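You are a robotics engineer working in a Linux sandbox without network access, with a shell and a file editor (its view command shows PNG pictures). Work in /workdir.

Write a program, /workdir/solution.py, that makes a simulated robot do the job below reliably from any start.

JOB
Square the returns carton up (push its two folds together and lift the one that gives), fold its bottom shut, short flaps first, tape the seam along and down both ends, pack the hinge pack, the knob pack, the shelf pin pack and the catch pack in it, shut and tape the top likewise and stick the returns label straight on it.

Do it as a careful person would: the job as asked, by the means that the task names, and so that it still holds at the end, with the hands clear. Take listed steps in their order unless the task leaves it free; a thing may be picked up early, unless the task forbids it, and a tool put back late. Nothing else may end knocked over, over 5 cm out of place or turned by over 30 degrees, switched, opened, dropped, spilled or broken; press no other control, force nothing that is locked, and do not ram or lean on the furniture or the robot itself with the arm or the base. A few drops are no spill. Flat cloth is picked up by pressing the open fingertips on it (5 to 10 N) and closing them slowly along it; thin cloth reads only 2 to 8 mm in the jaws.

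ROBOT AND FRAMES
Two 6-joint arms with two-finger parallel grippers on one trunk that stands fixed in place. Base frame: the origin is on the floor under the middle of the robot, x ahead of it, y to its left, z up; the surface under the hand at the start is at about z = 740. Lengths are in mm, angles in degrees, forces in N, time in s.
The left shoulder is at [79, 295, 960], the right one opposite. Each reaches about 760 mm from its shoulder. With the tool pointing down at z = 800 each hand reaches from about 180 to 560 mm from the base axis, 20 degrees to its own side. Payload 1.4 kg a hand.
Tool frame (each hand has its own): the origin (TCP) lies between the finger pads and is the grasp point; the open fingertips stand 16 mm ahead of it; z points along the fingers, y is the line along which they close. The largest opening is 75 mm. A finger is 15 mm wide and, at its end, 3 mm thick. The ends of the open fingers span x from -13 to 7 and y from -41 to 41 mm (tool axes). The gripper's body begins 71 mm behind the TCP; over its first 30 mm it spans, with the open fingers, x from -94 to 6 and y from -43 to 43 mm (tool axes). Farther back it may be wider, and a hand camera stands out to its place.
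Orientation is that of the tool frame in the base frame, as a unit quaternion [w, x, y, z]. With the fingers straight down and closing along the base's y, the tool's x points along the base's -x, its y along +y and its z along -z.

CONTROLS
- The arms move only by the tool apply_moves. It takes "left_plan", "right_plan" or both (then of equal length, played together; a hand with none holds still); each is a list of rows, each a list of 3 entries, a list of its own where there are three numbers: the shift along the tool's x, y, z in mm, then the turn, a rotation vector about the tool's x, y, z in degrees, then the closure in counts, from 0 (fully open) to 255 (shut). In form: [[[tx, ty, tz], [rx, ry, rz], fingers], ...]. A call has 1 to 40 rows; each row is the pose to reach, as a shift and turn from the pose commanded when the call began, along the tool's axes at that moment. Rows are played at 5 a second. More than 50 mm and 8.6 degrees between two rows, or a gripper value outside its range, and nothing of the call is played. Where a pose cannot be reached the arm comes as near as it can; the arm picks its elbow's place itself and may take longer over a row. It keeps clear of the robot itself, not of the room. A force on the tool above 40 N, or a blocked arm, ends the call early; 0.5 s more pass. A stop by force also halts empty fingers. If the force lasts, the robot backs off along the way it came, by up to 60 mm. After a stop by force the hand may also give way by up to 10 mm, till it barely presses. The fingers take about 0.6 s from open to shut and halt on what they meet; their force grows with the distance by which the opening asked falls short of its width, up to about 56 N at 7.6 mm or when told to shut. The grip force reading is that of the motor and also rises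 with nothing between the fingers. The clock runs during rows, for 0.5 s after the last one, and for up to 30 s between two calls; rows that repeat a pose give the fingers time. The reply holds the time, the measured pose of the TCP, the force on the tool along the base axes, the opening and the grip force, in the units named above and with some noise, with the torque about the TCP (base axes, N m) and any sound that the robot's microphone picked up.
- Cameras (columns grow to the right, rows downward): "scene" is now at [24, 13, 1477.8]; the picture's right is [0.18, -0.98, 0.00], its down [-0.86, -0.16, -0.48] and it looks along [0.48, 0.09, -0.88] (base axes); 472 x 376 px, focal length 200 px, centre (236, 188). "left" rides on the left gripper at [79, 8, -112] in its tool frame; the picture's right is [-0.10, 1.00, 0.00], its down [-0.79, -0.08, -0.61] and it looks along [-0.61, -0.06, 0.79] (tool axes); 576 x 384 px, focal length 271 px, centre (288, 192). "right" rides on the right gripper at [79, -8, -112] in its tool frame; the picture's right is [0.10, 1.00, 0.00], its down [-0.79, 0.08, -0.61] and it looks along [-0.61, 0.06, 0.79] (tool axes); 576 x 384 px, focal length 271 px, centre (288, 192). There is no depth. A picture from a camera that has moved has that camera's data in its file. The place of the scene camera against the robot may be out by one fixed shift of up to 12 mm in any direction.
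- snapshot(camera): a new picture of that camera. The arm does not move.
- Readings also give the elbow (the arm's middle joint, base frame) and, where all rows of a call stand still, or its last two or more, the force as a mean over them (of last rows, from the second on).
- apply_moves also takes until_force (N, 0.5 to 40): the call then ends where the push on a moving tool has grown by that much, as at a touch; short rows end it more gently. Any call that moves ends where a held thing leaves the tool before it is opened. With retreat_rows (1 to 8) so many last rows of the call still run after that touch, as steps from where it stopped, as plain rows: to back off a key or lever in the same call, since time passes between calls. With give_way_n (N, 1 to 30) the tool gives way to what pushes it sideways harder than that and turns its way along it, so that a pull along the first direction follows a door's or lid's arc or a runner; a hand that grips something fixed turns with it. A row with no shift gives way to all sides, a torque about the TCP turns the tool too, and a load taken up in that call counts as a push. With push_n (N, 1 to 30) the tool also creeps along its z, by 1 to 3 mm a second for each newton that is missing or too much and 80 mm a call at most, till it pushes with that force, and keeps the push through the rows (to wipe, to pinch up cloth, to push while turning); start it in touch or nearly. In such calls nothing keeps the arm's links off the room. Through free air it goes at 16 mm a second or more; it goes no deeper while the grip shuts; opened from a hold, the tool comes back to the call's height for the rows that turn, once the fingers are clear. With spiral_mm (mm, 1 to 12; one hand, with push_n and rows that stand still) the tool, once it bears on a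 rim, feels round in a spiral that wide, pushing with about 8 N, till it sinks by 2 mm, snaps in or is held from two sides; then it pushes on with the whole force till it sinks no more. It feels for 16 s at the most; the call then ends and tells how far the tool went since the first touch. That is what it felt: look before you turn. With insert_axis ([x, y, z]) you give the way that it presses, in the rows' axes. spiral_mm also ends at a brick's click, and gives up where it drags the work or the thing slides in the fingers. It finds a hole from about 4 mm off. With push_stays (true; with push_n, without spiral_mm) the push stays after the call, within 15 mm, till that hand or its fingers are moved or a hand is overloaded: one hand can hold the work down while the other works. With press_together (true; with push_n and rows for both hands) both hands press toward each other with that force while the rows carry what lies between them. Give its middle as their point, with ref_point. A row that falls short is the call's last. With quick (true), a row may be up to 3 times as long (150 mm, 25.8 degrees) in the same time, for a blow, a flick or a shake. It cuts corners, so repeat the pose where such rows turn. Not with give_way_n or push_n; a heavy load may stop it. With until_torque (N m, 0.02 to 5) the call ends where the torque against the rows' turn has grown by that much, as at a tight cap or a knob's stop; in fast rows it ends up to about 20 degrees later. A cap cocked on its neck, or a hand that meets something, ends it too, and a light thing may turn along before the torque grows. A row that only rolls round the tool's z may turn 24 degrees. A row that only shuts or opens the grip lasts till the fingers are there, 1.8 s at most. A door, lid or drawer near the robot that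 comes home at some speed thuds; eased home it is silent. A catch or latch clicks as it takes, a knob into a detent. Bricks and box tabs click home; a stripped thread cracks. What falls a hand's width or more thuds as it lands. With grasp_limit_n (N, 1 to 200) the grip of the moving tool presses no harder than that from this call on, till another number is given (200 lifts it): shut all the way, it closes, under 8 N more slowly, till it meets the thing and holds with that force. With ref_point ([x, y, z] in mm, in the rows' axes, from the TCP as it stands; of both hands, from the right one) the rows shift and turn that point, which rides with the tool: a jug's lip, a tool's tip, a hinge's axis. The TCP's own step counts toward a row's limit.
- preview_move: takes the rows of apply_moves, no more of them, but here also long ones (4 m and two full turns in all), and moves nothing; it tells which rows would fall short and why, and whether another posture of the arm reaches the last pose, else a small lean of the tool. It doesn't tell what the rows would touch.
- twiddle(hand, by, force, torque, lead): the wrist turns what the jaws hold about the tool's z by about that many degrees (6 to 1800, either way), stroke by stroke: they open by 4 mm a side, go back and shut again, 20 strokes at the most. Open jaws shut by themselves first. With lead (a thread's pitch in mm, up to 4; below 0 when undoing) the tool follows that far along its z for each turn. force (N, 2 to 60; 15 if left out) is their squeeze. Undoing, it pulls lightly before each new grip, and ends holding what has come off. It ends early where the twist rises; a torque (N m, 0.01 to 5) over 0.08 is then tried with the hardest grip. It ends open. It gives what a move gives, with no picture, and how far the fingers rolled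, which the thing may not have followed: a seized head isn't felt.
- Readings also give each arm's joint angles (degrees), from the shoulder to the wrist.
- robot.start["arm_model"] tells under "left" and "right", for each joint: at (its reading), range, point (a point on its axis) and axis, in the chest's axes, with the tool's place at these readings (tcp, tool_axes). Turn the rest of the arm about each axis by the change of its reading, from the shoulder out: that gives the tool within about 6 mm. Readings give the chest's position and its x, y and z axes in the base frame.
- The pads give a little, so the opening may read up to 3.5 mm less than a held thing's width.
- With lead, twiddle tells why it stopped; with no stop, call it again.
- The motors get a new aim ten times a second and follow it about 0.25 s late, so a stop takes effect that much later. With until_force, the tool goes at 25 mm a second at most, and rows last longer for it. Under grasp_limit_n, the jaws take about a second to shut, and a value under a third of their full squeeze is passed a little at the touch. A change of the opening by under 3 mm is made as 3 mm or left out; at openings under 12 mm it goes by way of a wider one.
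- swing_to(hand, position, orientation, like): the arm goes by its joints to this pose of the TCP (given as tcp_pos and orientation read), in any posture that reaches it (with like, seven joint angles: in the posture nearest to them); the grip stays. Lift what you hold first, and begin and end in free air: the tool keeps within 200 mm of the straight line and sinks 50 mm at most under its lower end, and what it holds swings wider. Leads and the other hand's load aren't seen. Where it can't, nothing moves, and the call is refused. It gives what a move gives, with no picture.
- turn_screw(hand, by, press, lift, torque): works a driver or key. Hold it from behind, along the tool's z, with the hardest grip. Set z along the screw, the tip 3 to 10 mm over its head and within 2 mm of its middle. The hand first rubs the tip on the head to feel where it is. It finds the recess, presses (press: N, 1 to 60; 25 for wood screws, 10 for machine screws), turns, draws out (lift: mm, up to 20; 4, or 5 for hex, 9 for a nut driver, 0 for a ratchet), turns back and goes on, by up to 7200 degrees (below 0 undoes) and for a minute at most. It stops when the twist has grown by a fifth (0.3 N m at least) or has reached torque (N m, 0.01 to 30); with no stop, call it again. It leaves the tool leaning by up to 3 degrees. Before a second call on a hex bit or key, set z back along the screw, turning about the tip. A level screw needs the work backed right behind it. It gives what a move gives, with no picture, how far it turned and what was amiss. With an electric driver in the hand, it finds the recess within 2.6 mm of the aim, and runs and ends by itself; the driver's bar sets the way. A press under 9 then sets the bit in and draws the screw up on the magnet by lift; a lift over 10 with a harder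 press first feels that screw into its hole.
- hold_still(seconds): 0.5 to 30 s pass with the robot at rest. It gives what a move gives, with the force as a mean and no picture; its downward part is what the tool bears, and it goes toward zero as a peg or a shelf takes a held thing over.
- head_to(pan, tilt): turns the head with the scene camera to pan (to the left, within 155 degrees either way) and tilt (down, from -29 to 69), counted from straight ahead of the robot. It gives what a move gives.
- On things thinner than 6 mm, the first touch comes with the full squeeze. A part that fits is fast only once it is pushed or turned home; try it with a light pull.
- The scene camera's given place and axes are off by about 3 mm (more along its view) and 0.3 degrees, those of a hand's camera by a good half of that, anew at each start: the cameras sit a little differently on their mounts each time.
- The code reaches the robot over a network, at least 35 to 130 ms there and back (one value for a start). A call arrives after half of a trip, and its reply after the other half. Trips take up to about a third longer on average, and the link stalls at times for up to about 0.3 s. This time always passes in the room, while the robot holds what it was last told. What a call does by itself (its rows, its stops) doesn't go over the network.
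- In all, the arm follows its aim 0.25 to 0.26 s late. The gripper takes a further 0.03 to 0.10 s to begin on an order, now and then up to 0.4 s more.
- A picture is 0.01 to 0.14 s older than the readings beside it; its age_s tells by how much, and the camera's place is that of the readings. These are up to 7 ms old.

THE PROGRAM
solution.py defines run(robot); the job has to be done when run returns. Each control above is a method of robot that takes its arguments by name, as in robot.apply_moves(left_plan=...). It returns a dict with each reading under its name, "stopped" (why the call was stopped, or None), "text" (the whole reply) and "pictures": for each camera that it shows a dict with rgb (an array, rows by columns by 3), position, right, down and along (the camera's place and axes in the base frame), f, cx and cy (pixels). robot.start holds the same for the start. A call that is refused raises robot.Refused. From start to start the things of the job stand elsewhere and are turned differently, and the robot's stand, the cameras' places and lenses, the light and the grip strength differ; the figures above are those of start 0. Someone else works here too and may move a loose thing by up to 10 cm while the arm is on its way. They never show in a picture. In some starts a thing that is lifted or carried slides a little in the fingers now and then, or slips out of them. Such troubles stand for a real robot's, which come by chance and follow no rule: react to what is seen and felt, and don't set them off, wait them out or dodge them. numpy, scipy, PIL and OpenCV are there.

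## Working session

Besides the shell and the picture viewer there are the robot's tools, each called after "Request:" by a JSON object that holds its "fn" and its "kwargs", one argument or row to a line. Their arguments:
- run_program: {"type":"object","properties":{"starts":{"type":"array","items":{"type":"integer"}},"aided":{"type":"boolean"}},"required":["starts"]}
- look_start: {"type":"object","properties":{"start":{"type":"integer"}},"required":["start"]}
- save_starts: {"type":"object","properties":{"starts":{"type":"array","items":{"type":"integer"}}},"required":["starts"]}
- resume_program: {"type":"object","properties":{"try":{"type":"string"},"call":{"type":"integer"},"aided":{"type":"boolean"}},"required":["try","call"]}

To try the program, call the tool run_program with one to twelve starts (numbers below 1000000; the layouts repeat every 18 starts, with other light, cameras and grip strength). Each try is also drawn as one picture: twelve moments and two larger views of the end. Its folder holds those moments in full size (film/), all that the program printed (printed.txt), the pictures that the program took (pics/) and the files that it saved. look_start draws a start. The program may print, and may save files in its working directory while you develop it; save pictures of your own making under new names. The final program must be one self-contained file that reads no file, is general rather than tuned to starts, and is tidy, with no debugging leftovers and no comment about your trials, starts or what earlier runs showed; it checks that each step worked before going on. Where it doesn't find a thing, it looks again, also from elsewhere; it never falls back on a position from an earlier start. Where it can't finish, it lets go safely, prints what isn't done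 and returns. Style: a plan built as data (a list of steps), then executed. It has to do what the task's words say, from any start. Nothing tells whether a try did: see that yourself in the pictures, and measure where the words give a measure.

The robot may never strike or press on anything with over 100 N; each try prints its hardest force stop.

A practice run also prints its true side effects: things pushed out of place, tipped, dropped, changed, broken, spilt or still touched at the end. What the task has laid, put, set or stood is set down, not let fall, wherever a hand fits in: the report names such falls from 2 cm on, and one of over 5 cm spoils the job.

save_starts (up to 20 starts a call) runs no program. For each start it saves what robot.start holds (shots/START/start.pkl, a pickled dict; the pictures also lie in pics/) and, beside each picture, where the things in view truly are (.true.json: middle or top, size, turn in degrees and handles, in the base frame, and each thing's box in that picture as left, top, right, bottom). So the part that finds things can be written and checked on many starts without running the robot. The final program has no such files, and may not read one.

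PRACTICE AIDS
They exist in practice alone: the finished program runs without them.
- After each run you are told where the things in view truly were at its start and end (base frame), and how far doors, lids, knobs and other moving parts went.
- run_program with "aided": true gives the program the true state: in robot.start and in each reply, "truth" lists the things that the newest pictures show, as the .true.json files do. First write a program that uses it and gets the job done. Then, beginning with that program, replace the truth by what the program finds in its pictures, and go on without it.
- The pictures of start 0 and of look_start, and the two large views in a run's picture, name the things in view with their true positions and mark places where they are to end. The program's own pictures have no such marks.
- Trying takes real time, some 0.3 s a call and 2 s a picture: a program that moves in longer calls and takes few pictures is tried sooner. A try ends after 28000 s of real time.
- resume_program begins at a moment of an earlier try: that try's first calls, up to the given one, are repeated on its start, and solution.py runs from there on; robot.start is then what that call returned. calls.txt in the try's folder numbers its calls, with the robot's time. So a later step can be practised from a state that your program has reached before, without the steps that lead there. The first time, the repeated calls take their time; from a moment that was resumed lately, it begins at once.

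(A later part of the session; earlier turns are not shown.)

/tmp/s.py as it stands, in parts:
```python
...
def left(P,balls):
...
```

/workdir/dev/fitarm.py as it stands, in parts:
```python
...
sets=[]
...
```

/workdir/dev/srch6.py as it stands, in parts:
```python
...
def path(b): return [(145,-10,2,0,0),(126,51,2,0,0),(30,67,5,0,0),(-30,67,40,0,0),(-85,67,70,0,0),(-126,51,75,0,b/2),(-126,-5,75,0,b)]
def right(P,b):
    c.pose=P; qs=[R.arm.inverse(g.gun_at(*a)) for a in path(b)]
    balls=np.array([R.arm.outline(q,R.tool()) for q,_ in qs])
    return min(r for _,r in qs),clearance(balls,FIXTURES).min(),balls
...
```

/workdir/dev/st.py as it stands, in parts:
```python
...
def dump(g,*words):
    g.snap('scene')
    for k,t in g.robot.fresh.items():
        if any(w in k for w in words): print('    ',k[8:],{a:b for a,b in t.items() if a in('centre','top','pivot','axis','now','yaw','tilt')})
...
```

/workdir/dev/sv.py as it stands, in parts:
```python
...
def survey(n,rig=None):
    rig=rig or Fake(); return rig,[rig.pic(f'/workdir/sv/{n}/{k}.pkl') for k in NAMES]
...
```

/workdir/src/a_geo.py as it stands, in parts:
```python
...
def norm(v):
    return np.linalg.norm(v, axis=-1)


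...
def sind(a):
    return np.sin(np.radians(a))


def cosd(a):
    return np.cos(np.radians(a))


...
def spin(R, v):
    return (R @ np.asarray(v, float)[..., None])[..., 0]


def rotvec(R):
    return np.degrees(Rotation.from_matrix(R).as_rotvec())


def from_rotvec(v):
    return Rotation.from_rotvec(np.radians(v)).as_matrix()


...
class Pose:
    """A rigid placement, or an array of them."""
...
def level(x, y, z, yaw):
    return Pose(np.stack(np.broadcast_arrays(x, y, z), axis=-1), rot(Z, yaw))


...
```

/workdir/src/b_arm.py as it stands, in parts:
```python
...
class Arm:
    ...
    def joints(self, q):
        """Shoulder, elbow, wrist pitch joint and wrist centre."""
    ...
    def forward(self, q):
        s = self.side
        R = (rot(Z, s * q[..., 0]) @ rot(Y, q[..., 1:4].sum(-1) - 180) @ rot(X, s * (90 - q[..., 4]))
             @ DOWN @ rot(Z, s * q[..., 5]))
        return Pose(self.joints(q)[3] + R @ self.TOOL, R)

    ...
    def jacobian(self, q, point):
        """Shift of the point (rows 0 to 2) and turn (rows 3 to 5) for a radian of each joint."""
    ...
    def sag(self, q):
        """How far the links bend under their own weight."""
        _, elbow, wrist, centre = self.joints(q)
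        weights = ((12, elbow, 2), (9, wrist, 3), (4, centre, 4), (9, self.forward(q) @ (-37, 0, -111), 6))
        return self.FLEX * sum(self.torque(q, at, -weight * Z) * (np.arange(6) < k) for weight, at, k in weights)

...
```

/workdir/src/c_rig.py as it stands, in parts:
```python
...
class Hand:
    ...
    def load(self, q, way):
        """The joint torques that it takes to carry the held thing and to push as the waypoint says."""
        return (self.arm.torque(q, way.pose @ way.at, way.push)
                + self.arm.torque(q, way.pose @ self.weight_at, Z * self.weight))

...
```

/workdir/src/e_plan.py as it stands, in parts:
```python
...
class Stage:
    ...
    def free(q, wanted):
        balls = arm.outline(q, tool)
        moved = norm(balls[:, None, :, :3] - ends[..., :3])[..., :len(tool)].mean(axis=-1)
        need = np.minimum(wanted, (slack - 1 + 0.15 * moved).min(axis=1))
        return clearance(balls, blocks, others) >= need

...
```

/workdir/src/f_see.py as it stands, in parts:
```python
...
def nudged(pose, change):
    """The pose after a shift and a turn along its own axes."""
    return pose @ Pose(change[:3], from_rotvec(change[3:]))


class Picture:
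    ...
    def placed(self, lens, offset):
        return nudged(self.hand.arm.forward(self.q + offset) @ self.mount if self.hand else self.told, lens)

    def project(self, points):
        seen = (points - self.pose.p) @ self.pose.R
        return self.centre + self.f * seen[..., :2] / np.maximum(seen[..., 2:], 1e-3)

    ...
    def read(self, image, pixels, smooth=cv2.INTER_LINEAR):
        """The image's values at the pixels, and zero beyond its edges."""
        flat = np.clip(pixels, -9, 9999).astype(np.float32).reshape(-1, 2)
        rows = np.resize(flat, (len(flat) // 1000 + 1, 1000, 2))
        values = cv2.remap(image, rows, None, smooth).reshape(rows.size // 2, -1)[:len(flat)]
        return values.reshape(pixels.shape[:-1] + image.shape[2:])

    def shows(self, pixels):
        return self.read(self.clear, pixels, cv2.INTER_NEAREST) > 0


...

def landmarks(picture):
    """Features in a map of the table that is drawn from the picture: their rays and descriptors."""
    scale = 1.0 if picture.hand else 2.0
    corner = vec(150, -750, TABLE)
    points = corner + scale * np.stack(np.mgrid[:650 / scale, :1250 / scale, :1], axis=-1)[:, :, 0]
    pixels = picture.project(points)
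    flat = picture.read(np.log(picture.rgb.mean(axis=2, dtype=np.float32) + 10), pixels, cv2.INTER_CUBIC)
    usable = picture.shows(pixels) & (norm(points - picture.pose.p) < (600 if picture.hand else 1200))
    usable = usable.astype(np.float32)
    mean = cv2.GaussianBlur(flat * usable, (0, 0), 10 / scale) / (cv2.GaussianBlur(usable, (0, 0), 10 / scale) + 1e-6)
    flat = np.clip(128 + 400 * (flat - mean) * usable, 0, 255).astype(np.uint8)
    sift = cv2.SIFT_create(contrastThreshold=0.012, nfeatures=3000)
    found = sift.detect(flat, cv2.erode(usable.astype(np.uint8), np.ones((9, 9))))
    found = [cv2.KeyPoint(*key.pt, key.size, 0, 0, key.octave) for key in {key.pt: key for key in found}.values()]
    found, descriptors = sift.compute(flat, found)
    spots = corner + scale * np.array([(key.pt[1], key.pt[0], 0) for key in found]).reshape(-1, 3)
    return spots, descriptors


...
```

View /workdir/v/a.png

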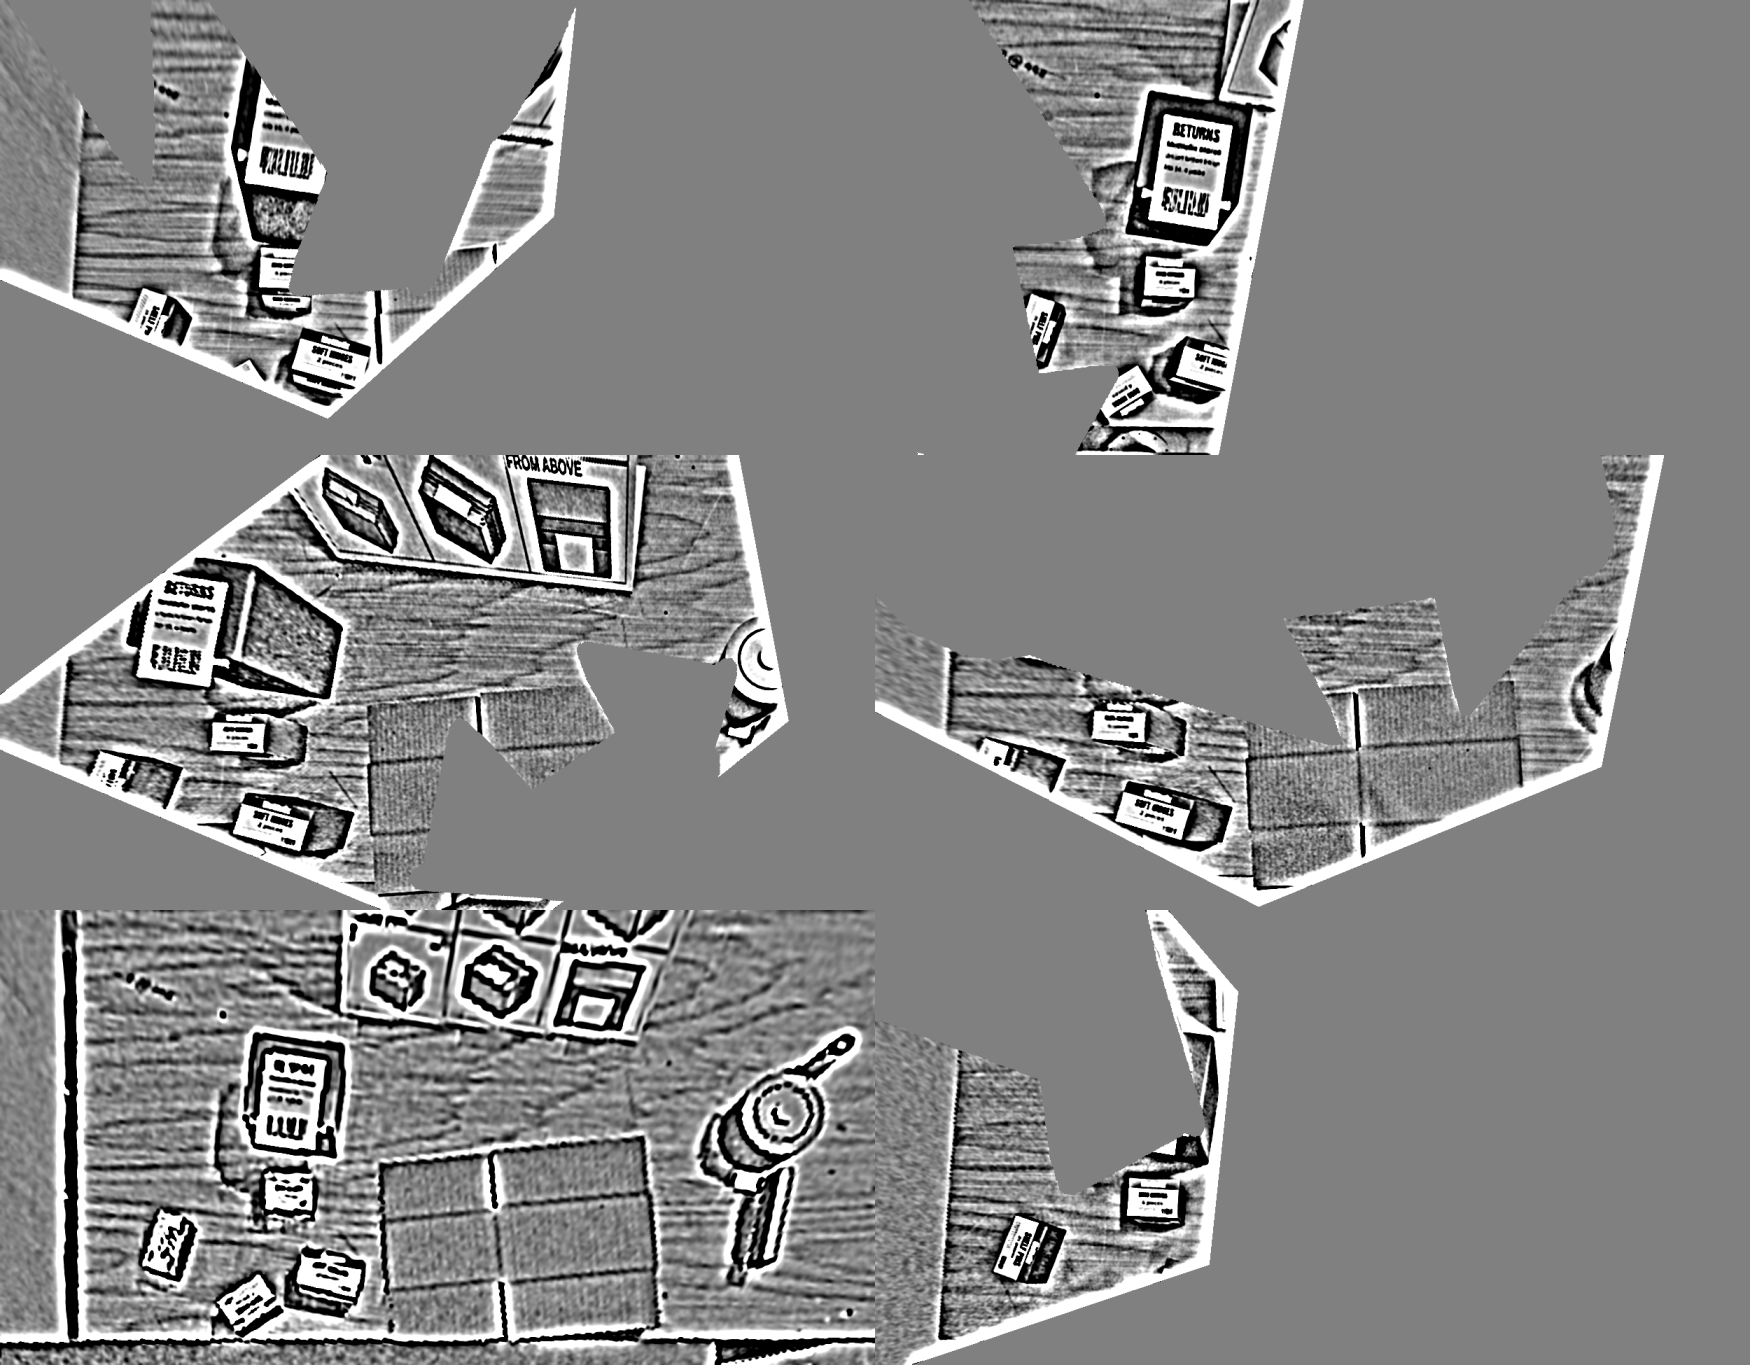

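```bash
cd /workdir; python3 - <<'E'
s=open('/workdir/src/f_see.py').read()
a=s.index("def landmarks(picture):")
s=s[:a]+'''CELL, PATCH = 1.5, 44
MAP = np.stack(np.meshgrid(np.arange(130, 790, CELL), np.arange(-800, 560, CELL), TABLE, indexing="ij"), -1)[:, :, 0]


def blurred(image, sigma, mask):
    return cv2.GaussianBlur(image * mask, (0, 0), sigma) / (cv2.GaussianBlur(mask, (0, 0), sigma) + 1e-4)


def grain(picture):
    """A map of the table's faint grain as the picture shows it; zero where it shows something else."""
    pixels = picture.project(MAP)
    shade = picture.read(np.log(picture.rgb.mean(axis=2, dtype=np.float32) + 10), pixels, cv2.INTER_CUBIC)
    steep = norm(MAP - picture.pose.p) < 2.6 * (picture.pose.p[2] - TABLE)
    mask = cv2.erode(np.float32(picture.shows(pixels) & steep), np.ones((5, 5)))
    for _ in range(2):
        detail = (blurred(shade, 0.8, mask) - blurred(shade, 4, mask)) * mask
        mask = mask * cv2.erode(np.float32(np.abs(detail) < 0.07), np.ones((7, 7)))
    return detail * mask / np.sqrt(blurred(detail ** 2, 8, mask) + 2e-5)


def matches(first, second, reach):
    """Patches of one map that are found in the other: both places, and how sharply each direction is fixed."""
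    both = cv2.blur(np.float32(first != 0), (PATCH, PATCH)) * cv2.blur(np.float32(second != 0), (PATCH, PATCH))
    edge = PATCH // 2 + reach
    for row, column in np.argwhere(both[edge:-edge:24, edge:-edge:24] > 0.4) * 24 + edge:
        patch = first[row - PATCH // 2:row + PATCH // 2, column - PATCH // 2:column + PATCH // 2]
        fit = cv2.matchTemplate(second[row - edge:row + edge, column - edge:column + edge], patch, cv2.TM_CCORR)
        fit /= PATCH ** 2
        a, b = np.unravel_index(fit.argmax(), fit.shape)
        if fit[a, b] < 0.25 or not (0 < a < 2 * reach and 0 < b < 2 * reach):
            continue
        top = fit[a - 1:a + 2, b - 1:b + 2]
        skew = (top[0, 2] + top[2, 0] - top[0, 0] - top[2, 2]) / 4
        bend = np.array([[top[:, 1] @ (-1, 2, -1), skew], [skew, top[1] @ (-1, 2, -1)]])
        if np.linalg.eigvalsh(bend)[0] > 1e-3:
            shift = np.linalg.solve(bend, vec(top[2, 1] - top[0, 1], top[1, 2] - top[1, 0]) / 2) + (a, b) - reach
            yield MAP[row, column], MAP[row, column] + CELL * vec(*shift, 0), np.linalg.cholesky(bend)


def calibrate(rig, pictures):
    """Finds the joint offsets and the cameras' errors with which the pictures agree on the table's grain."""
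    cameras, offsets = list(rig.lenses), np.array([hand.offset for hand in rig.hands])
    spread = np.array([[1.5] * 3 + [0.17] * 3] * 2 + [[7] * 3 + [0.35] * 3] + [[1.0] * 6] * 2
                      + [[0.06, 0.06, 0.06, 0.12, 0.12, 0.1]] * len(pictures))

    def poses(x):
        errors = x.reshape(-1, 6) * spread
        return [picture.placed(errors[k], picture.hand and offsets[k] + errors[3 + k] + slack)
                for picture, slack in zip(pictures, errors[5:]) for k in [cameras.index(picture.camera)]]

    def misfit(x):
        found = poses(x)
        seen = Pose([pose.p for pose in found], [pose.R for pose in found])[pairs]
        ways = spin(seen.R, rays)
        spots = seen.p[..., :2] + ways[..., :2] / ways[..., 2:] * (TABLE - seen.p[..., 2:])
        return ((spots[:, :1] - spots[:, 1:]) @ sharpness).ravel() * 5

    x = np.zeros(spread.size)
    for reach, scales in ((28, (30, 15, 8, 4, 3)), (12, (6, 3, 2)), (5, (2, 1.5, 1))):
        maps = [grain(picture) for picture in pictures]
        pairs, rays, sharpness = map(np.array, zip(*[
            ((i, j), (pictures[i].pose.inv() @ a, pictures[j].pose.inv() @ b), sharp)
            for i, j in itertools.combinations(range(len(maps)), 2) for a, b, sharp in matches(maps[i], maps[j], reach)]))
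        start, before = x, misfit(x)
        slope = np.column_stack([misfit(x + 0.01 * step) - before for step in np.eye(len(x))]) / 0.01
        for scale in np.repeat(scales, 4):
            off = norm((before + slope @ (x - start)).reshape(-1, 2))
            weighted = slope.T * np.repeat(0.3 / (1 + (off / scale) ** 2) ** 2, 2)
            x = np.linalg.solve(weighted @ slope + np.eye(len(x)), weighted @ (slope @ start - before))
        for picture, pose in zip(pictures, poses(x)):
            picture.pose = pose
        print("  ", reach, len(off), (off < 1.5).sum(), np.median(off).round(2), (x.reshape(-1,6)[3:5]*spread[3:5]+offsets).ravel())
    errors = x.reshape(-1, 6) * spread
    rig.lenses = dict(zip(cameras, errors))
    for hand, offset in zip(rig.hands, offsets + errors[3:5]):
        hand.offset = offset
        hand.aim.pose = hand.pose()
    return x.reshape(-1,6), off, pairs
'''
open('/workdir/src/f_see.py','w').write(s)
E
cat > /tmp/t.py <<'E'
import sys; sys.path.insert(0,'/workdir/dev')
from sv import *
for n in map(int,sys.argv[1:]):
    rig,P=survey(n); t=time.time(); x,r,pairs=calibrate(rig,P)
    ok=r<1.5; print(n,'t %.1f'%(time.time()-t),len(pairs),ok.sum(),np.bincount(pairs[ok].ravel(),minlength=15),'slack %.2f'%x[5:-1].std(),'res %.2f'%np.median(r))
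    print('   L',rig.left.offset,'R',rig.right.offset,'sc',rig.lenses['scene'],'mount %.1f'%abs(x[:2]).max())
    pickle.dump(([h.offset for h in rig.hands],rig.lenses,[p.pose for p in P]),open(f'/workdir/sv/{n}/cal.pk','wb'))
E
OMP_NUM_THREADS=1 python3 /tmp/t.py 16 3 5 0
```

```text
   28 1936 853 1.74 [-0.21 -0.65  0.   -0.79 -0.7   1.98  0.38 -0.88  0.11  0.03  1.08 -2.67]
   12 2051 1236 1.12 [-0.2  -0.68  0.01 -0.76 -0.69  2.09  0.46 -0.86  0.02  0.1   1.17 -2.64]
   5 1867 1195 1.09 [-0.16 -0.75  0.17 -0.74 -0.79  2.18  0.5  -0.89  0.01  0.34  1.12 -2.63]
16 t 10.1 1867 1195 [154 143  91 155  85 147 237  61 231  62 146 208  54 153 463] slack 0.84 res 1.09
   L [-0.16 -0.75  0.17 -0.74 -0.79  2.18] R [ 0.5  -0.89  0.01  0.34  1.12 -2.63] sc [ -5.91 -15.02   0.51  -1.06   0.08   0.22] mount 1.5
   28 1753 566 2.57 [-0.25  0.23  0.21 -1.46 -0.45 -1.37 -0.88  0.22 -0.23  0.01 -1.77 -0.61]
   12 1857 795 1.84 [-0.36 -0.12  0.9  -1.9  -0.48 -1.47 -0.75  0.37 -0.39  0.17 -1.85 -0.73]
   5 1595 673 1.86 [-0.34  0.28 -0.22 -0.63 -0.61 -1.37 -0.62  0.35 -0.49  0.41 -1.79 -0.71]
3 t 10.0 1595 673 [ 42 124  99  49  55  71  33 100 119  44  57  72 127 151 203] slack 1.08 res 1.86
   L [-0.34  0.28 -0.22 -0.63 -0.61 -1.37] R [-0.62  0.35 -0.49  0.41 -1.79 -0.71] sc [-0.87 -3.93  8.28 -0.58  0.08  0.1 ] mount 1.3
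   28 1805 553 2.89 [ 0.61 -0.32 -0.65 -2.42  0.56 -1.36  0.21  0.05 -1.56 -0.54  1.58 -0.85]
   12 2489 1406 1.17 [ 0.92 -0.76 -0.69 -2.32  0.66 -0.96  0.16 -0.8  -0.47 -1.3   1.67 -0.98]
   5 2114 1394 1.04 [ 1.02 -0.79 -0.76 -2.16  0.64 -0.96 -0.   -0.9  -0.42 -1.2   1.61 -1.06]
5 t 11.6 2114 1394 [197 143 178 109   1 191 177 190 346  76 130 131 190 232 497] slack 0.99 res 1.04
   L [ 1.02 -0.79 -0.76 -2.16  0.64 -0.96] R [-0.   -0.9  -0.42 -1.2   1.61 -1.06] sc [  1.39 -13.76  -2.04  -0.71   0.44   0.37] mount 2.0
   28 2171 543 3.45 [ 0.41 -0.12 -0.23 -1.46  1.93 -2.14  0.66  0.11 -0.93  0.05  1.05  2.  ]
   12 2409 1030 1.95 [ 0.59 -0.34 -0.67 -1.35  2.24 -2.17  0.46 -0.27 -1.03  0.13  1.25  2.07]
   5 1957 1084 1.33 [ 0.72 -0.45 -0.77 -1.07  2.09 -2.14  0.38 -0.67 -0.45 -0.05  1.28  2.06]
0 t 11.4 1957 1084 [ 94  95 129 118  54  90 167 132 268 113  91 171  71 144 431] slack 0.92 res 1.33
   L [ 0.72 -0.45 -0.77 -1.07  2.09 -2.14] R [ 0.38 -0.67 -0.45 -0.05  1.28  2.06] sc [ -7.84 -19.77  -1.1   -0.75  -0.02   0.33] mount 1.7
```

```bash
cd /workdir; cat > /tmp/t3.py <<'E'
import sys; sys.path.insert(0,'/workdir/dev')
from sv import *
def collect(n):
    rig,P=survey(n); offs,lens,poses=pickle.load(open(f'sv/{n}/cal.pk','rb'))
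    for p,q in zip(P,poses): p.pose=q
    maps=[grain(p) for p in P]
    pairs,rays,sh=map(np.array,zip(*[((i,j),(P[i].pose.inv()@a,P[j].pose.inv()@b),s) for i,j in itertools.combinations(range(15),2) for a,b,s in matches(maps[i],maps[j],8)]))
    return rig,P,pairs,rays/rays[...,2:],sh
def solve(D,slack,intr):
    rig,P,pairs,rays,sh=D; cams=list(rig.lenses); offsets=np.array([h.offset for h in rig.hands]); ci=np.array([cams.index(p.camera) for p in P])
    spread=np.array([[1.5]*3+[.17]*3]*2+[[7]*3+[.35]*3]+[[1,1,1,1.5,1.5,2]]*2+[np.array([.06,.06,.06,.12,.12,.1])*slack]*15+[np.array([.01,.02,.005,.005,.01,1e-9])*intr]*3)
    def mis(x):
        e=x.reshape(-1,6)*spread
        f=[p.placed(e[k],p.hand and offsets[k]+e[3+k]+s) for p,s,k in zip(P,e[5:],ci)]
        seen=Pose([q.p for q in f],[q.R for q in f])[pairs]; I=e[20:][ci][pairs]
        r=rays.copy(); r2=(r[...,:2]**2).sum(-1,keepdims=True); r[...,:2]=r[...,:2]*(1+I[...,:1]+I[...,1:2]*r2+I[...,4:5]*r2**2)+I[...,2:4]
        w=spin(seen.R,r); s=seen.p[...,:2]+w[...,:2]/w[...,2:]*(740-seen.p[...,2:])
        return ((s[:,:1]-s[:,1:])@sh).ravel()*5
    x=np.zeros(spread.size)
    for scales in((30,15,8,4),(3,2,1.5),(1,1,1)):
        st,b=x,mis(x); J=np.column_stack([mis(x+.01*s)-b for s in np.eye(len(x))])/.01
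        for sc in np.repeat(scales,4):
            off=norm((b+J@(x-st)).reshape(-1,2)); W=J.T*np.repeat(.3/(1+(off/sc)**2)**2,2)
            x=np.linalg.solve(W@J+np.eye(len(x)),W@(J@st-b))
    e=x.reshape(-1,6)*spread
    print(slack,intr,'med %.2f'%np.median(off),(off<1).sum(),len(off),'slack',e[5:19].std(0),'\n    L',e[3]+offsets[0],'R',e[4]+offsets[1],'sc',e[2]); 
    if intr>.01: print('    intr%',e[20:,:5].ravel()*100)
for n in (16,5,0):
    D=collect(n)
    for a in((1,1e-6),(10,1e-6),(1,1)): solve(D,*a)
E
OMP_NUM_THREADS=1 python3 /tmp/t3.py
```

```text
1 1e-06 med 1.30 756 1968 slack [0.04 0.04 0.04 0.12 0.12 0.06] 
    L [-0.15 -0.82  0.18 -0.68 -0.8   2.23] R [ 0.49 -0.96  0.08  0.33  1.12 -2.72] sc [ -5.06 -14.16   0.3   -1.02   0.04   0.22]
10 1e-06 med 0.86 1115 1968 slack [0.16 0.15 0.21 0.37 0.51 0.48] 
    L [-0.54 -0.76  0.34 -1.06 -0.46  1.59] R [ 0.53 -0.73 -0.05 -0.17  1.09 -2.53] sc [-4.37 -8.51 -1.3  -0.3  -0.18  0.2 ]
1 1 med 1.20 836 1968 slack [0.03 0.04 0.04 0.12 0.12 0.06] 
    L [-0.09 -0.81  0.17 -0.74 -0.8   2.08] R [ 0.35 -0.95  0.15  0.28  1.1  -2.75] sc [ -5.78 -15.99  -3.67  -0.87   0.04   0.32]
    intr% [-0.33 -0.47  0.53  0.07  0.57  0.51  0.18 -0.29  0.04 -0.13 -0.46  0.04  0.17  0.46  0.17]
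1 1e-06 med 1.18 1025 2332 slack [0.03 0.04 0.05 0.14 0.15 0.08] 
    L [ 1.18 -0.78 -0.83 -2.03  0.7  -0.9 ] R [-0.04 -0.89 -0.33 -1.24  1.6  -1.07] sc [  2.05 -13.85  -0.57  -0.74   0.45   0.38]
10 1e-06 med 0.76 1369 2332 slack [0.25 0.24 0.18 0.27 0.5  0.39] 
    L [ 0.72 -1.15 -0.4  -1.98  0.68 -1.02] R [ 0.33 -0.64 -0.51 -1.27  1.49 -0.88] sc [ 2.41 -7.18  0.62 -0.15  0.21  0.13]
1 1 med 1.08 1096 2332 slack [0.03 0.05 0.05 0.14 0.14 0.08] 
    L [ 1.13 -0.67 -1.04 -1.97  0.71 -1.08] R [-0.14 -0.9  -0.48 -1.14  1.62 -1.14] sc [ -0.45 -11.11  -3.99  -0.48   0.39   0.46]
    intr% [ 0.37  0.14  0.43  0.03  0.16  0.58  0.32 -0.21 -0.   -0.14 -0.42  0.86  0.4   0.03  0.19]
1 1e-06 med 1.88 663 2156 slack [0.05 0.03 0.04 0.14 0.12 0.06] 
    L [ 0.69 -0.5  -0.76 -1.01  2.   -2.25] R [ 0.42 -0.73 -0.3  -0.14  1.29  2.15] sc [ -8.05 -18.13  -0.34  -0.68  -0.01   0.31]
10 1e-06 med 1.07 1037 2156 slack [0.21 0.26 0.18 0.2  0.47 0.43] 
    L [ 0.77 -0.93 -0.31 -1.12  2.48 -1.95] R [ 0.51 -0.58 -0.65 -0.04  1.16  2.  ] sc [ -8.64 -13.78   1.11  -0.18  -0.15   0.19]
1 1 med 1.88 678 2156 slack [0.04 0.03 0.04 0.14 0.11 0.06] 
    L [ 0.73 -0.45 -0.9  -0.96  2.08 -2.33] R [ 0.28 -0.75 -0.36 -0.1   1.27  2.09] sc [-10.42 -16.49  -2.44  -0.44  -0.03   0.39]
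    intr% [ 0.18  0.43  0.34  0.11  0.01  0.51  0.93 -0.43  0.02 -0.41 -0.27  0.57  0.32  0.17  0.25]
```

```bash
cd /workdir; sed -i 's/\[\[1.0\] \* 6\] \* 2/[[1, 1, 1, 1.5, 1.5, 2]] * 2/; s/\[\[0.06, 0.06, 0.06, 0.12, 0.12, 0.1\]\]/[[0.15, 0.15, 0.15, 0.3, 0.3, 0.3]]/' src/f_see.py; sed -i '/print("  ", reach/d' src/f_see.py
cat > /tmp/t4.py <<'E'
import sys; sys.path.insert(0,'/workdir/dev')
from sv import *
for n in map(int,sys.argv[1:]):
    rig,P=survey(n); o0=[h.offset.copy() for h in rig.hands]; base=[p.pose for p in P]; x,r,pairs=calibrate(rig,P)
    pickle.dump(([h.offset for h in rig.hands],rig.lenses,[p.pose for p in P]),open(f'/workdir/sv/{n}/cal.pk','wb'))
    maps=[grain(p) for p in P]
    pairs,rays,sh=map(np.array,zip(*[((i,j),(P[i].pose.inv()@a,P[j].pose.inv()@b),s) for i,j in itertools.combinations(range(15),2) for a,b,s in matches(maps[i],maps[j],6)]))
    def mis(x):
        f=[nudged(b,e) for b,e in zip(base,x.reshape(-1,6))]
        seen=Pose([q.p for q in f],[q.R for q in f])[pairs]
        w=spin(seen.R,rays); s=seen.p[...,:2]+w[...,:2]/w[...,2:]*(740-seen.p[...,2:])
        return ((s[:,:1]-s[:,1:])@sh).ravel()*5
    x0=np.concatenate([np.r_[(b.inv()@p.pose).p,rotvec((b.inv()@p.pose).R)] for b,p in zip(base,P)]); x=x0; Pr=np.diag(np.tile([1/20**2]*3+[1/4**2]*3,15))
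    for scales in((3,2,1.5),(1,1,1)):
        st,b=x,mis(x); J=np.column_stack([mis(x+.01*s)-b for s in np.eye(len(x))])/.01
        for sc in np.repeat(scales,4):
            off=norm((b+J@(x-st)).reshape(-1,2)); W=J.T*np.repeat(.5/(1+(off/sc)**2)**2,2)
            x=np.linalg.solve(W@J+Pr,W@(J@st-b)+Pr@x0)
    ok=off<1; print(n,'med %.2f'%np.median(off),len(off),np.bincount(pairs[ok].ravel(),minlength=15),flush=True)
    pickle.dump(dict(H=W@J,x=x,x0=x0,base=base,q=[p.q+o0[HANDS.index(p.camera)] if p.hand else None for p in P],age=[p.raw['age_s'] for p in P],mount=[p.mount if p.hand else None for p in P]),open(f'sv/{n}/free.pk','wb'))
E
export OMP_NUM_THREADS=1; python3 /tmp/t4.py 0 1 2 3 4 5 6 7 8 & python3 /tmp/t4.py 9 10 11 12 13 14 15 16 17; wait
```

```text
9 med 0.88 1862 [158 141 141  35  42 109 131 159 137  49  79 105 141 179 368]
0 med 1.52 1948 [101  96 106  68  33  77  57 122 153  73 122 119  62 150 235]
10 med 1.18 1317 [ 23  66  40  46  35  41  38  73  99 108 132  51  28 127 275]
1 med 0.90 1830 [157 148 143 102  63  40  38 125 192  75 104 166 153 196 258]
11 med 0.62 2291 [183 167 144 184  28 209 201 115 388 142 206 183 130 232 548]
2 med 0.77 1789 [174 165 145  53  52 170 105 159 196  86 102  82 111 112 426]
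12 med 0.77 1417 [ 62  99  92  92  41  27   6  60 209 141 159  32  80 167 393]
3 med 0.77 1646 [ 89 150  87 150 139  47  75 134  75 100 132 183 103 205 281]
13 med 0.64 2102 [152 115  61 261  94 147 268  90 233 158 225 221  61 200 612]
4 med 0.84 1617 [102  96 107 134 116  84  30  65 173 126 142  59  80 168 308]
14 med 1.16 1816 [ 54  52  53 147  78  64 101  90  57 176 170 132  50  94 304]
5 med 0.69 2171 [184 142 189 110  23 201 172 188 359  97 128 137 181 208 425]
15 med 0.78 1948 [188 165 176  97  87 121  46 151 209 110  99  65 200 179 379]
6 med 0.79 1794 [139 127  90  85  57  64  97 166 156 101 115 135 167 138 337]
16 med 0.73 1907 [150 145  88 178  71 170 236  71 216  72 135 202  77 145 418]
7 med 0.81 1980 [103  80 123 130  33 175 255 111 320  53  55 212 121 178 343]
17 med 1.04 1621 [102 122  79  60  50  67  66 136 126  30  71 125 139 171 238]
8 med 0.78 1973 [141  89  96 143 106  84  93 103 249 132 218 160 132 219 357]
```

```bash
cd /workdir; cat > /tmp/t5.py <<'E'
import sys; sys.path.insert(0,'/workdir/dev')
from sv import *
D=[pickle.load(open(f'sv/{n}/free.pk','rb')) for n in range(18)]
arms=[Arm(h) for h in HANDS]
for d in D:
    d['J']=[]
    for i in range(14):
        b=d['base'][i]; J=arms[i//7].jacobian(d['q'][i],b.p); d['J'].append(np.vstack([b.R.T@J[:3]*np.pi/180,b.R.T@J[3:]]))
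    A=np.zeros((90,30)); S=np.zeros((90,90))
    for i in range(14):
        A[6*i:6*i+6,6*(i//7):6*(i//7)+6]=np.eye(6); A[6*i:6*i+6,18+6*(i//7):24+6*(i//7)]=d['J'][i]
    A[84:,12:18]=np.eye(6); d['A']=A
    # measurement x with information H (prior was centred at x0)
    d['C']=np.linalg.inv(d['H']+np.diag(np.tile([1/20**2]*3+[1/4**2]*3,15)))
sp=np.r_[np.tile([1.5]*3+[.17]*3,2),[7]*3,[.35]*3,np.tile([1,1,1,1.5,1.5,2],2)]
def gls(Bf,prior,slack=(.05,.05,.05,.1,.1,.1),sp=sp,show=True):
    N=np.diag(1/np.array(prior,float)**2); g=0; st=[]
    for d in D:
        C=d['C']+d['A']*sp**2@d['A'].T
        for i in range(14): C[6*i:6*i+6,6*i:6*i+6]+=d['J'][i]*np.array(slack)**2@d['J'][i].T
        B=Bf(d); Ci=np.linalg.inv(C); N=N+B.T@Ci@B; g=g+B.T@Ci@d['x']; st.append((B,Ci,d))
    y=np.linalg.solve(N,g); chi=[(d['x']-B@y)@Ci@(d['x']-B@y) for B,Ci,d in st]
    nll=sum(chi)-sum(np.linalg.slogdet(Ci)[1] for _,Ci,_ in st)
    if show: print('nll %.0f'%nll,'chi',np.round(chi).astype(int))
    return y,np.sqrt(np.diag(np.linalg.inv(N))),nll,st
def joint(f):
    return lambda d:np.vstack([d['J'][i]@f(d,i) for i in range(14)]+[np.zeros((6,f(d,0).shape[1]))])
if __name__=='__main__':
    gls(joint(lambda d,i:np.eye(6)),[1e-6]*6)
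    y,s,*_=gls(joint(lambda d,i:np.eye(6)),[1]*6); print(y,s)
    y,s,*_=gls(joint(lambda d,i:np.kron(np.eye(14)[i],np.eye(6))),[.3]*84); 
    for i in range(14): print(i,y[6*i:6*i+6],'tau',arms[i//7].sag(D[0]['q'][i])/Arm.FLEX,D[0]['q'][i].round())
E
python3 /tmp/t5.py
```

```text
nll 9408 chi [ 904  967  492 1059  443  384  414  602  379  640 1054  309  346  244  939  506  391  428]
nll 9404 chi [ 902  965  492 1059  443  384  414  602  380  640 1054  308  346  245  941  506  391  427]
[-0.01  0.22 -0.01 -0.17  0.27  0.19] [0.16 0.16 0.17 0.24 0.24 0.32]
nll 4525 chi [506 466 216 537 184 129 144 258 163 340 709 212 194 221 670 347  79 247]
0 [ 0.13  0.22 -0.46  0.26  0.39  0.46] tau [ 0.    9.12  4.79 -0.47 -0.24  0.04] [ 57.  29.  93.  76. 125.  49.]
1 [ 0.14 -0.02  0.36 -0.47 -0.18  0.49] tau [ 0.    0.99  6.23  0.69  0.24 -0.04] [ -7. -36. 136.  49.  64.  75.]
2 [ 0.21  0.18  0.22 -0.48 -0.25  0.38] tau [ 0.    1.1   5.91  0.44  0.31 -0.02] [ -8. -32. 146.  48.  56.  89.]
3 [-0.27 -0.03 -0.1   0.46 -0.24 -0.84] tau [ 0.   11.14  5.48  1.07  0.21 -0.05] [ 38.  39. 102. -19.  43.  96.]
4 [-0.55 -0.44  0.72 -0.17  0.14 -0.55] tau [ 0.   12.37  5.62  0.07  0.37 -0.05] [40. 49. 56. 69. 41. -1.]
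5 [ 0.03  0.15 -0.52  0.48  0.23  0.39] tau [ 0.   12.08  5.52  0.   -0.22  0.  ] [ 50.  47.  63.  70. 109. -84.]
6 [ 0.01  0.22  0.21 -0.38  0.19 -0.28] tau [ 0.    6.69  5.56  1.22 -0.08  0.05] [  52.    7.  135.  -20.   99. -102.]
7 [-0.07 -0.51 -0.    0.27  0.57 -0.52] tau [ 0.   11.07  5.93  0.42  0.35 -0.05] [38. 35. 75. 49. 45. 32.]
8 [ 0.3   0.6   0.04 -0.86 -0.62  0.42] tau [0.   4.57 3.63 0.07 0.49 0.01] [-50.   6. 148.  23.  21. 100.]
9 [-0.02  0.58  0.46 -0.58 -0.81  0.21] tau [ 0.    4.96  5.25  0.52  0.36 -0.01] [-84.  -2. 137.  21.  45. 107.]
10 [ 0.28 -0.07 -0.56  0.4   0.11  0.45] tau [ 0.    8.76  4.69 -0.52 -0.31  0.05] [ 15.  27.  97.  77. 136.  40.]
11 [ 0.34  0.4  -0.05  0.7   0.73  0.55] tau [ 0.    0.14  5.41 -0.12 -0.45  0.04] [ 78. -36. 145.  74. 149. -39.]
12 [-0.21 -0.16  0.08 -0.09  0.33 -0.48] tau [0.   7.84 5.54 0.63 0.06 0.03] [  42.   15.  117.   24.   75. -104.]
13 [-0.26 -0.15  0.08 -0.21 -0.23 -0.51] tau [ 0.    6.07  5.43 -0.    0.06 -0.01] [ -8.   4. 111.  63.  80. -24.]
```

```bash
cd /workdir; cat > /tmp/t6.py <<'E'
exec(open('/tmp/t5.py').read().split("if __name__")[0])
for d in D:
    d['tau']=[arms[i//7].sag(d['q'][i])/Arm.FLEX for i in range(14)]
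    q=np.array(d['q'][:14]); prev=np.vstack([[15,15,85,75,90,15],q[:6],[0,-30,75,60,90,0],q[7:13]]); d['dir']=np.sign(q-prev)
F={'flex':lambda d,i:np.diag(d['tau'][i]/vec(1,10,5,1,.5,.1)),'sign':lambda d,i:np.diag(np.tanh(d['tau'][i]/.03)),'dir':lambda d,i:np.diag(d['dir'][i]),
   'gain':lambda d,i:np.diag((d['q'][i]-vec(0,15,110,45,90,0))/60),'sin':lambda d,i:np.diag(sind(d['q'][i])),'cos':lambda d,i:np.diag(cosd(d['q'][i])),
   'sin2':lambda d,i:np.diag(sind(2*d['q'][i])),'cos2':lambda d,i:np.diag(cosd(2*d['q'][i]))}
B={k:[joint(f)(d) for d in D] for k,f in F.items()}
def per(b):
    o=np.zeros((90,2*b.shape[1])); o[:42,:b.shape[1]]=b[:42]; o[42:,b.shape[1]:]=b[42:]; return o
def frame(d,k):
    out=np.zeros((90,6))
    for i in range(14):
        a=arms[i//7]; q=d['q'][i]; b=d['base'][i]; js=[a.base]+a.joints(q); R=np.eye(3) if k==0 else rot(Z,a.side*q[0])@rot(Y,[0,q[1],q[1]+q[2],q[1]+q[2]+q[3]][k-1])
        out[6*i:6*i+3,:3]=b.R.T@R*3; out[6*i:6*i+3,3:]=b.R.T@np.cross(R.T,b.p-js[k]).T*np.pi/180; out[6*i+3:6*i+6,3:]=b.R.T@R
    return out
for k in range(5): B[f'fr{k}']=[frame(d,k) for d in D]
def nll(shared=(),rand={},slack=(.1,.1,.1,.2,.2,.2),iso=(.3,.1),Hs=4,show=False):
    n=6*len(shared); N=np.eye(n); g=np.zeros(n); tot=0; chis=[]; st=[]
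    for k,d in enumerate(D):
        C=d['C']*Hs+d['A']*sp**2@d['A'].T+np.diag(np.tile([iso[0]**2]*3+[iso[1]**2]*3,15))
        for i in range(14): C[6*i:6*i+6,6*i:6*i+6]+=d['J'][i]*np.array(slack)**2@d['J'][i].T
        for name,s in rand.items(): b=per(B[name][k]*s); C+=b@b.T
        Ci=np.linalg.inv(C); tot+=d['x']@Ci@d['x']+np.linalg.slogdet(C)[1]
        b=np.hstack([B[s][k] for s in shared]+[np.zeros((90,0))]); N+=b.T@Ci@b; g+=b.T@Ci@d['x']; st.append((b,Ci,d))
    y=np.linalg.solve(N,g)
    if show: print(y.reshape(-1,6),[int((d['x']-b@y)@Ci@(d['x']-b@y)) for b,Ci,d in st])
    return tot-g@y+np.linalg.slogdet(N)[1]
if __name__=='__main__':
    print(nll(show=True))
    for k in B: print(k,'shared %.0f'%nll([k],show=True),'rand',['%.0f'%nll(rand={k:s}) for s in(.2,.5,1)])
E
OMP_NUM_THREADS=1 python3 /tmp/t6.py
```

```text
[] [254, 243, 124, 253, 125, 102, 116, 165, 111, 169, 273, 125, 103, 68, 239, 225, 104, 129]
3570.0658920458636
[[ 0.   -0.46 -0.2   0.02 -0.29  0.3 ]] [239, 218, 116, 240, 108, 88, 96, 157, 88, 174, 263, 115, 89, 61, 230, 213, 89, 129]
flex shared 3387 rand ['3477', '3459', '3573']
[[ 0.    0.26  0.03 -0.01 -0.15  0.11]] [247, 230, 127, 235, 118, 101, 110, 169, 107, 168, 266, 128, 95, 68, 237, 219, 97, 132]
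sign shared 3527 rand ['3557', '3679', '3838']
[[-0.01 -0.11  0.   -0.09  0.02 -0.01]] [249, 229, 126, 243, 118, 97, 100, 158, 104, 169, 274, 125, 102, 64, 229, 230, 95, 119]
dir shared 3524 rand ['3592', '3869', '4147']
[[-0.08 -0.35  0.08  0.02  0.23  0.06]] [243, 232, 119, 249, 105, 83, 92, 156, 81, 177, 266, 115, 92, 58, 222, 213, 87, 127]
gain shared 3405 rand ['3418', '3498', '3696']
[[-0.06 -0.32 -0.49 -0.09 -0.18  0.06]] [244, 232, 112, 252, 112, 86, 96, 152, 90, 172, 269, 112, 102, 60, 232, 224, 92, 122]
sin shared 3440 rand ['3506', '3556', '3716']
[[-0.12  0.37 -0.29 -0.24 -0.24 -0.02]] [243, 236, 123, 241, 106, 85, 96, 164, 88, 171, 263, 120, 93, 65, 235, 214, 92, 127]
cos shared 3443 rand ['3453', '3457', '3603']
[[-0.06 -0.32  0.   -0.12 -0.18  0.02]] [241, 222, 120, 243, 109, 90, 97, 157, 86, 174, 265, 114, 92, 60, 226, 217, 90, 126]
sin2 shared 3415 rand ['3423', '3520', '3729']
[[-0.07  0.26  0.3  -0.03  0.11 -0.06]] [239, 229, 111, 239, 112, 86, 93, 156, 95, 169, 259, 113, 102, 64, 234, 226, 93, 123]
cos2 shared 3427 rand ['3515', '3639', '3863']
[[ 0.38  0.29 -1.37  0.15 -0.87  0.32]] [221, 191, 87, 164, 75, 61, 64, 120, 75, 121, 214, 121, 69, 67, 191, 199, 47, 117]
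fr0 shared 2876 rand ['3133', '2831', '2731']
[[ 0.    0.26 -0.71  0.3   0.05  0.24]] [245, 226, 120, 229, 124, 107, 111, 156, 111, 162, 255, 124, 99, 70, 237, 225, 100, 127]
fr1 shared 3498 rand ['3483', '3423', '3445']
[[ 0.24  0.2  -0.36 -0.03  0.11  0.35]] [246, 223, 118, 234, 121, 107, 105, 155, 114, 157, 263, 113, 96, 73, 230, 214, 95, 134]
fr2 shared 3474 rand ['3474', '3462', '3576']
[[ 0.27  0.35  0.6  -0.24  0.05 -0.03]] [256, 237, 120, 249, 111, 91, 99, 148, 102, 166, 269, 122, 93, 66, 234, 221, 97, 125]
fr3 shared 3481 rand ['3505', '3488', '3552']
[[ 0.43  0.13  0.28 -0.08 -0.17 -0.05]] [253, 236, 109, 239, 125, 106, 112, 165, 111, 163, 254, 129, 102, 64, 224, 220, 99, 131]
fr4 shared 3513 rand ['3524', '3489', '3546']
```

```bash
cd /workdir; cat > /tmp/pre.py <<'E'
import f_see
_g=f_see.grain
def grain(p):
    T=pickle.load(open(f'/workdir/sv/{n}/truth.pk','rb')); t=T['returns carton']; c=level(*t['centre'],t['yaw'])@Pose((80,0,0))
    loc=c.inv()@MAP; return _g(p)*((abs(loc[...,0])>215)|(abs(loc[...,1])>158))
f_see.grain=grain
E
sed -i '2a exec(open("/tmp/pre.py").read())' /tmp/t4.py; export OMP_NUM_THREADS=1; python3 /tmp/t4.py 0 1 2 3 4 5 6 7 8 & python3 /tmp/t4.py 9 10 11 12 13 14 15 16 17; wait; python3 /tmp/t6.py | grep -A1 -B1 -E 'fr0|^35|flex'; python3 - <<'E'
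import pickle
for n in range(0,18,3):
    s=pickle.load(open(f'/workdir/shots/{n}/start.pkl','rb')); print(s['chest position'],s['chest axes'])
E
```

```text
0 med 0.52 1226 [118  98 115 115  58  90 145 129 229  99  88 156  70  95 351]
9 med 0.42 1116 [145 144 111  93  30  87 138 131 211  67  79 107 117 112 372]
10 med 0.49 1138 [ 75  68  44 164  13 101 146  92 267 138 175 118  22 108 385]
1 med 0.52 1280 [174 144 152  21  41 130 149 133 290  38  45 117 165 141 326]
2 med 0.49 1178 [168 168 140  40  13 161  87 155 175  91  98  64 111  96 383]
11 med 0.46 1749 [177 160 129 169  49 196 192 107 372 143 211 195 130 239 563]
12 med 0.50 990 [ 56  94  76  91  38  23   8  61 194 146 158  60  78 147 400]
3 med 0.51 970 [ 93 170 126  32   5 115  69 160 148  26  52  24 147 140 253]
4 med 0.48 1005 [ 98  84  92 122 106  71  33  57 149 120 135  98  78 158 297]
13 med 0.56 1750 [138  99  37 260  92 122 261  78 218 157 216 218  52 183 591]
14 med 0.46 995 [ 69  38  21 149  85  64  92 100  61 185 174 161  46  91 316]
5 med 0.46 1538 [174 132 165 106  20 185 168 180 331  86 124 142 171 191 421]
15 med 0.53 1298 [190 159 159  85  65 110  85 151 213  84  89  51 182 146 365]
6 med 0.45 1107 [138 123  78 101  66  51 102 158 121 106 111 126 159 123 327]
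16 med 0.57 1483 [150 144  78 164  68 150 224  69 203  72 133 197  67 141 406]
7 med 0.60 1417 [ 92  82 121 113  28 176 249 118 310  30  52 176 118 123 362]
8 med 0.57 1365 [131  78  85 132  83  65  71 105 188 136 199 146 123 182 318]
17 med 0.59 1189 [108 133  86  74  54  59  62 142 133  97 124 128 148 123 345]
[[ 0.   -0.47 -0.22  0.08 -0.33  0.12]] [89, 43, 40, 72, 92, 78, 87, 86, 80, 73, 67, 102, 81, 59, 82, 188, 78, 89]
flex shared 2317 rand ['2457', '2490', '2631']
[[ 0.    0.02  0.04 -0.   -0.17  0.03]] [98, 49, 53, 70, 105, 92, 101, 96, 98, 75, 67, 114, 87, 66, 87, 200, 86, 94]
--
[[ 0.18  0.19 -0.73  0.04 -0.85  0.21]] [51, 33, 39, 34, 59, 49, 66, 58, 64, 39, 50, 108, 52, 63, 46, 167, 33, 66]
fr0 shared 1906 rand ['2156', '1931', '1905']
[[ 0.27  0.27 -0.    0.21 -0.13  0.1 ]] [97, 51, 52, 82, 107, 94, 103, 92, 100, 76, 73, 111, 90, 66, 92, 203, 88, 97]
[0.1, -0.1, 960.1] [[1.0, -0.0004, 0.0], [0.0004, 1.0, 0.0], [0.0, 0.0, 1.0]]
[-0.1, 0.0, 960.0] [[1.0, -0.0004, 0.0], [0.0004, 1.0, 0.0], [0.0, 0.0, 1.0]]
[-0.1, -0.1, 960.1] [[1.0, -0.0004, 0.0], [0.0004, 1.0, 0.0], [0.0, 0.0, 1.0]]
[-0.1, 0.0, 959.9] [[1.0, -0.0004, 0.0], [0.0004, 1.0, 0.0], [0.0, 0.0, 1.0]]
[0.1, -0.0, 960.0] [[1.0, -0.0004, 0.0], [0.0004, 1.0, 0.0], [0.0, 0.0, 1.0]]
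[0.1, 0.1, 960.0] [[1.0, -0.0004, 0.0], [0.0004, 1.0, 0.0], [0.0, 0.0, 1.0]]
```

```bash
cd /workdir; cat > /tmp/t7.py <<'E'
exec(open('/tmp/t6.py').read().split("if __name__")[0].replace("def nll","def nll",1))
kw=dict(slack=(.05,.05,.05,.1,.1,.1),iso=(.2,.05))
print('base',nll(['fr0'],show=True,**kw))
for k in B:
    if k!='fr0': print(k,'shared %.0f'%nll(['fr0',k],show=True,**kw),end=' ')
    print(k,'rand',['%.0f'%nll(['fr0'],rand={k:s},**kw) for s in(.1,.3,.6)])
E
OMP_NUM_THREADS=1 python3 /tmp/t7.py | cut -c1-200
cat > /tmp/t.py <<'E'
import sys; sys.path.insert(0,'/workdir/src'); sys.path.insert(0,'/workdir/dev')
from fitarm import *
for s in sets[:2]:
    a=s['arm']; sag=np.array([a.sag(q) for q in s['q']]); print(s['q'].min(0),s['q'].max(0))
    for useb in (1e3,.3):
      for fl in (0,1):
        def res(x):
            p=a.forward(s['q']+x[:6]+sag*fl)@x[6:9]
            return np.r_[((p-a.base)@from_rotvec(x[9:12]).T+a.base+x[12:15]-s['c']).ravel(),x[:9]*.02,x[9:]*useb]
        r=optimize.least_squares(res,np.zeros(15)); print(fl,r.fun[:-15].reshape(-1,3).std(0),r.x)
E
python3 /tmp/t.py
```

```text
[  -8.9  -27.4   42.1  -70.7   32.9 -110.3] [ 65.2  62.  163.   77.8 167.  108. ]
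0 [1.01 1.09 2.07] [-0.35 -0.26  1.09 -0.99 -0.74  0.66 -4.42 -0.75  9.22  0.   -0.    0.   -0.    0.    0.  ]
1 [0.85 1.11 1.35] [-0.35 -1.39  0.92 -1.08 -0.79  0.54 -4.38 -0.78 10.35  0.   -0.    0.   -0.    0.    0.  ]
0 [0.8  0.84 0.68] [-0.3   0.55  0.84 -1.1  -1.11  0.65 -4.59 -0.81 10.01  0.24 -0.98  0.   -1.18  2.31  0.11]
1 [0.68 0.84 0.84] [-0.25 -0.91  0.87 -1.18 -1.02  0.62 -4.54 -0.78 10.77  0.14 -0.67  0.   -0.1   1.65  0.06]
[ -40.2  -38.2   61.5  -65.7   12.5 -107.1] [ 65.   55.5 158.6  78.2 166.1 104.2]
0 [1.21 1.04 1.07] [ 0.6   0.24  0.05 -0.04  0.93 -1.03  0.08 -1.39 10.55 -0.   -0.    0.    0.    0.   -0.  ]
1 [1.01 1.02 1.17] [ 0.6  -0.77 -0.11 -0.12  0.88 -1.17  0.24 -1.46 11.67 -0.   -0.    0.    0.    0.   -0.  ]
0 [0.74 0.74 0.62] [ 0.34  0.7   0.4  -0.17  1.   -1.   -0.09 -1.27 10.38  0.05 -1.03  0.    0.27  2.61 -1.68]
1 [0.63 0.76 0.72] [ 0.38 -0.31  0.31 -0.24  0.98 -1.05  0.02 -1.38 11.36  0.18 -0.95  0.    0.82  2.63 -1.21]Traceback (most recent call last):
  File "/tmp/t7.py", line 1, in <module>
    exec(open('/tmp/t6.py').read().split("if __name__")[0].replace("def nll","def nll",1))
    ~~~~^^^^^^^^^^^^^^^^^^^^^^^^^^^^^^^^^^^^^^^^^^^^^^^^^^^^^^^^^^^^^^^^^^^^^^^^^^^^^^^^^^
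  File "<string>", line 1
    exec(open('/tmp/t5.py').read().split("
                                         ^
SyntaxError: unterminated string literal (detected at line 1)
```

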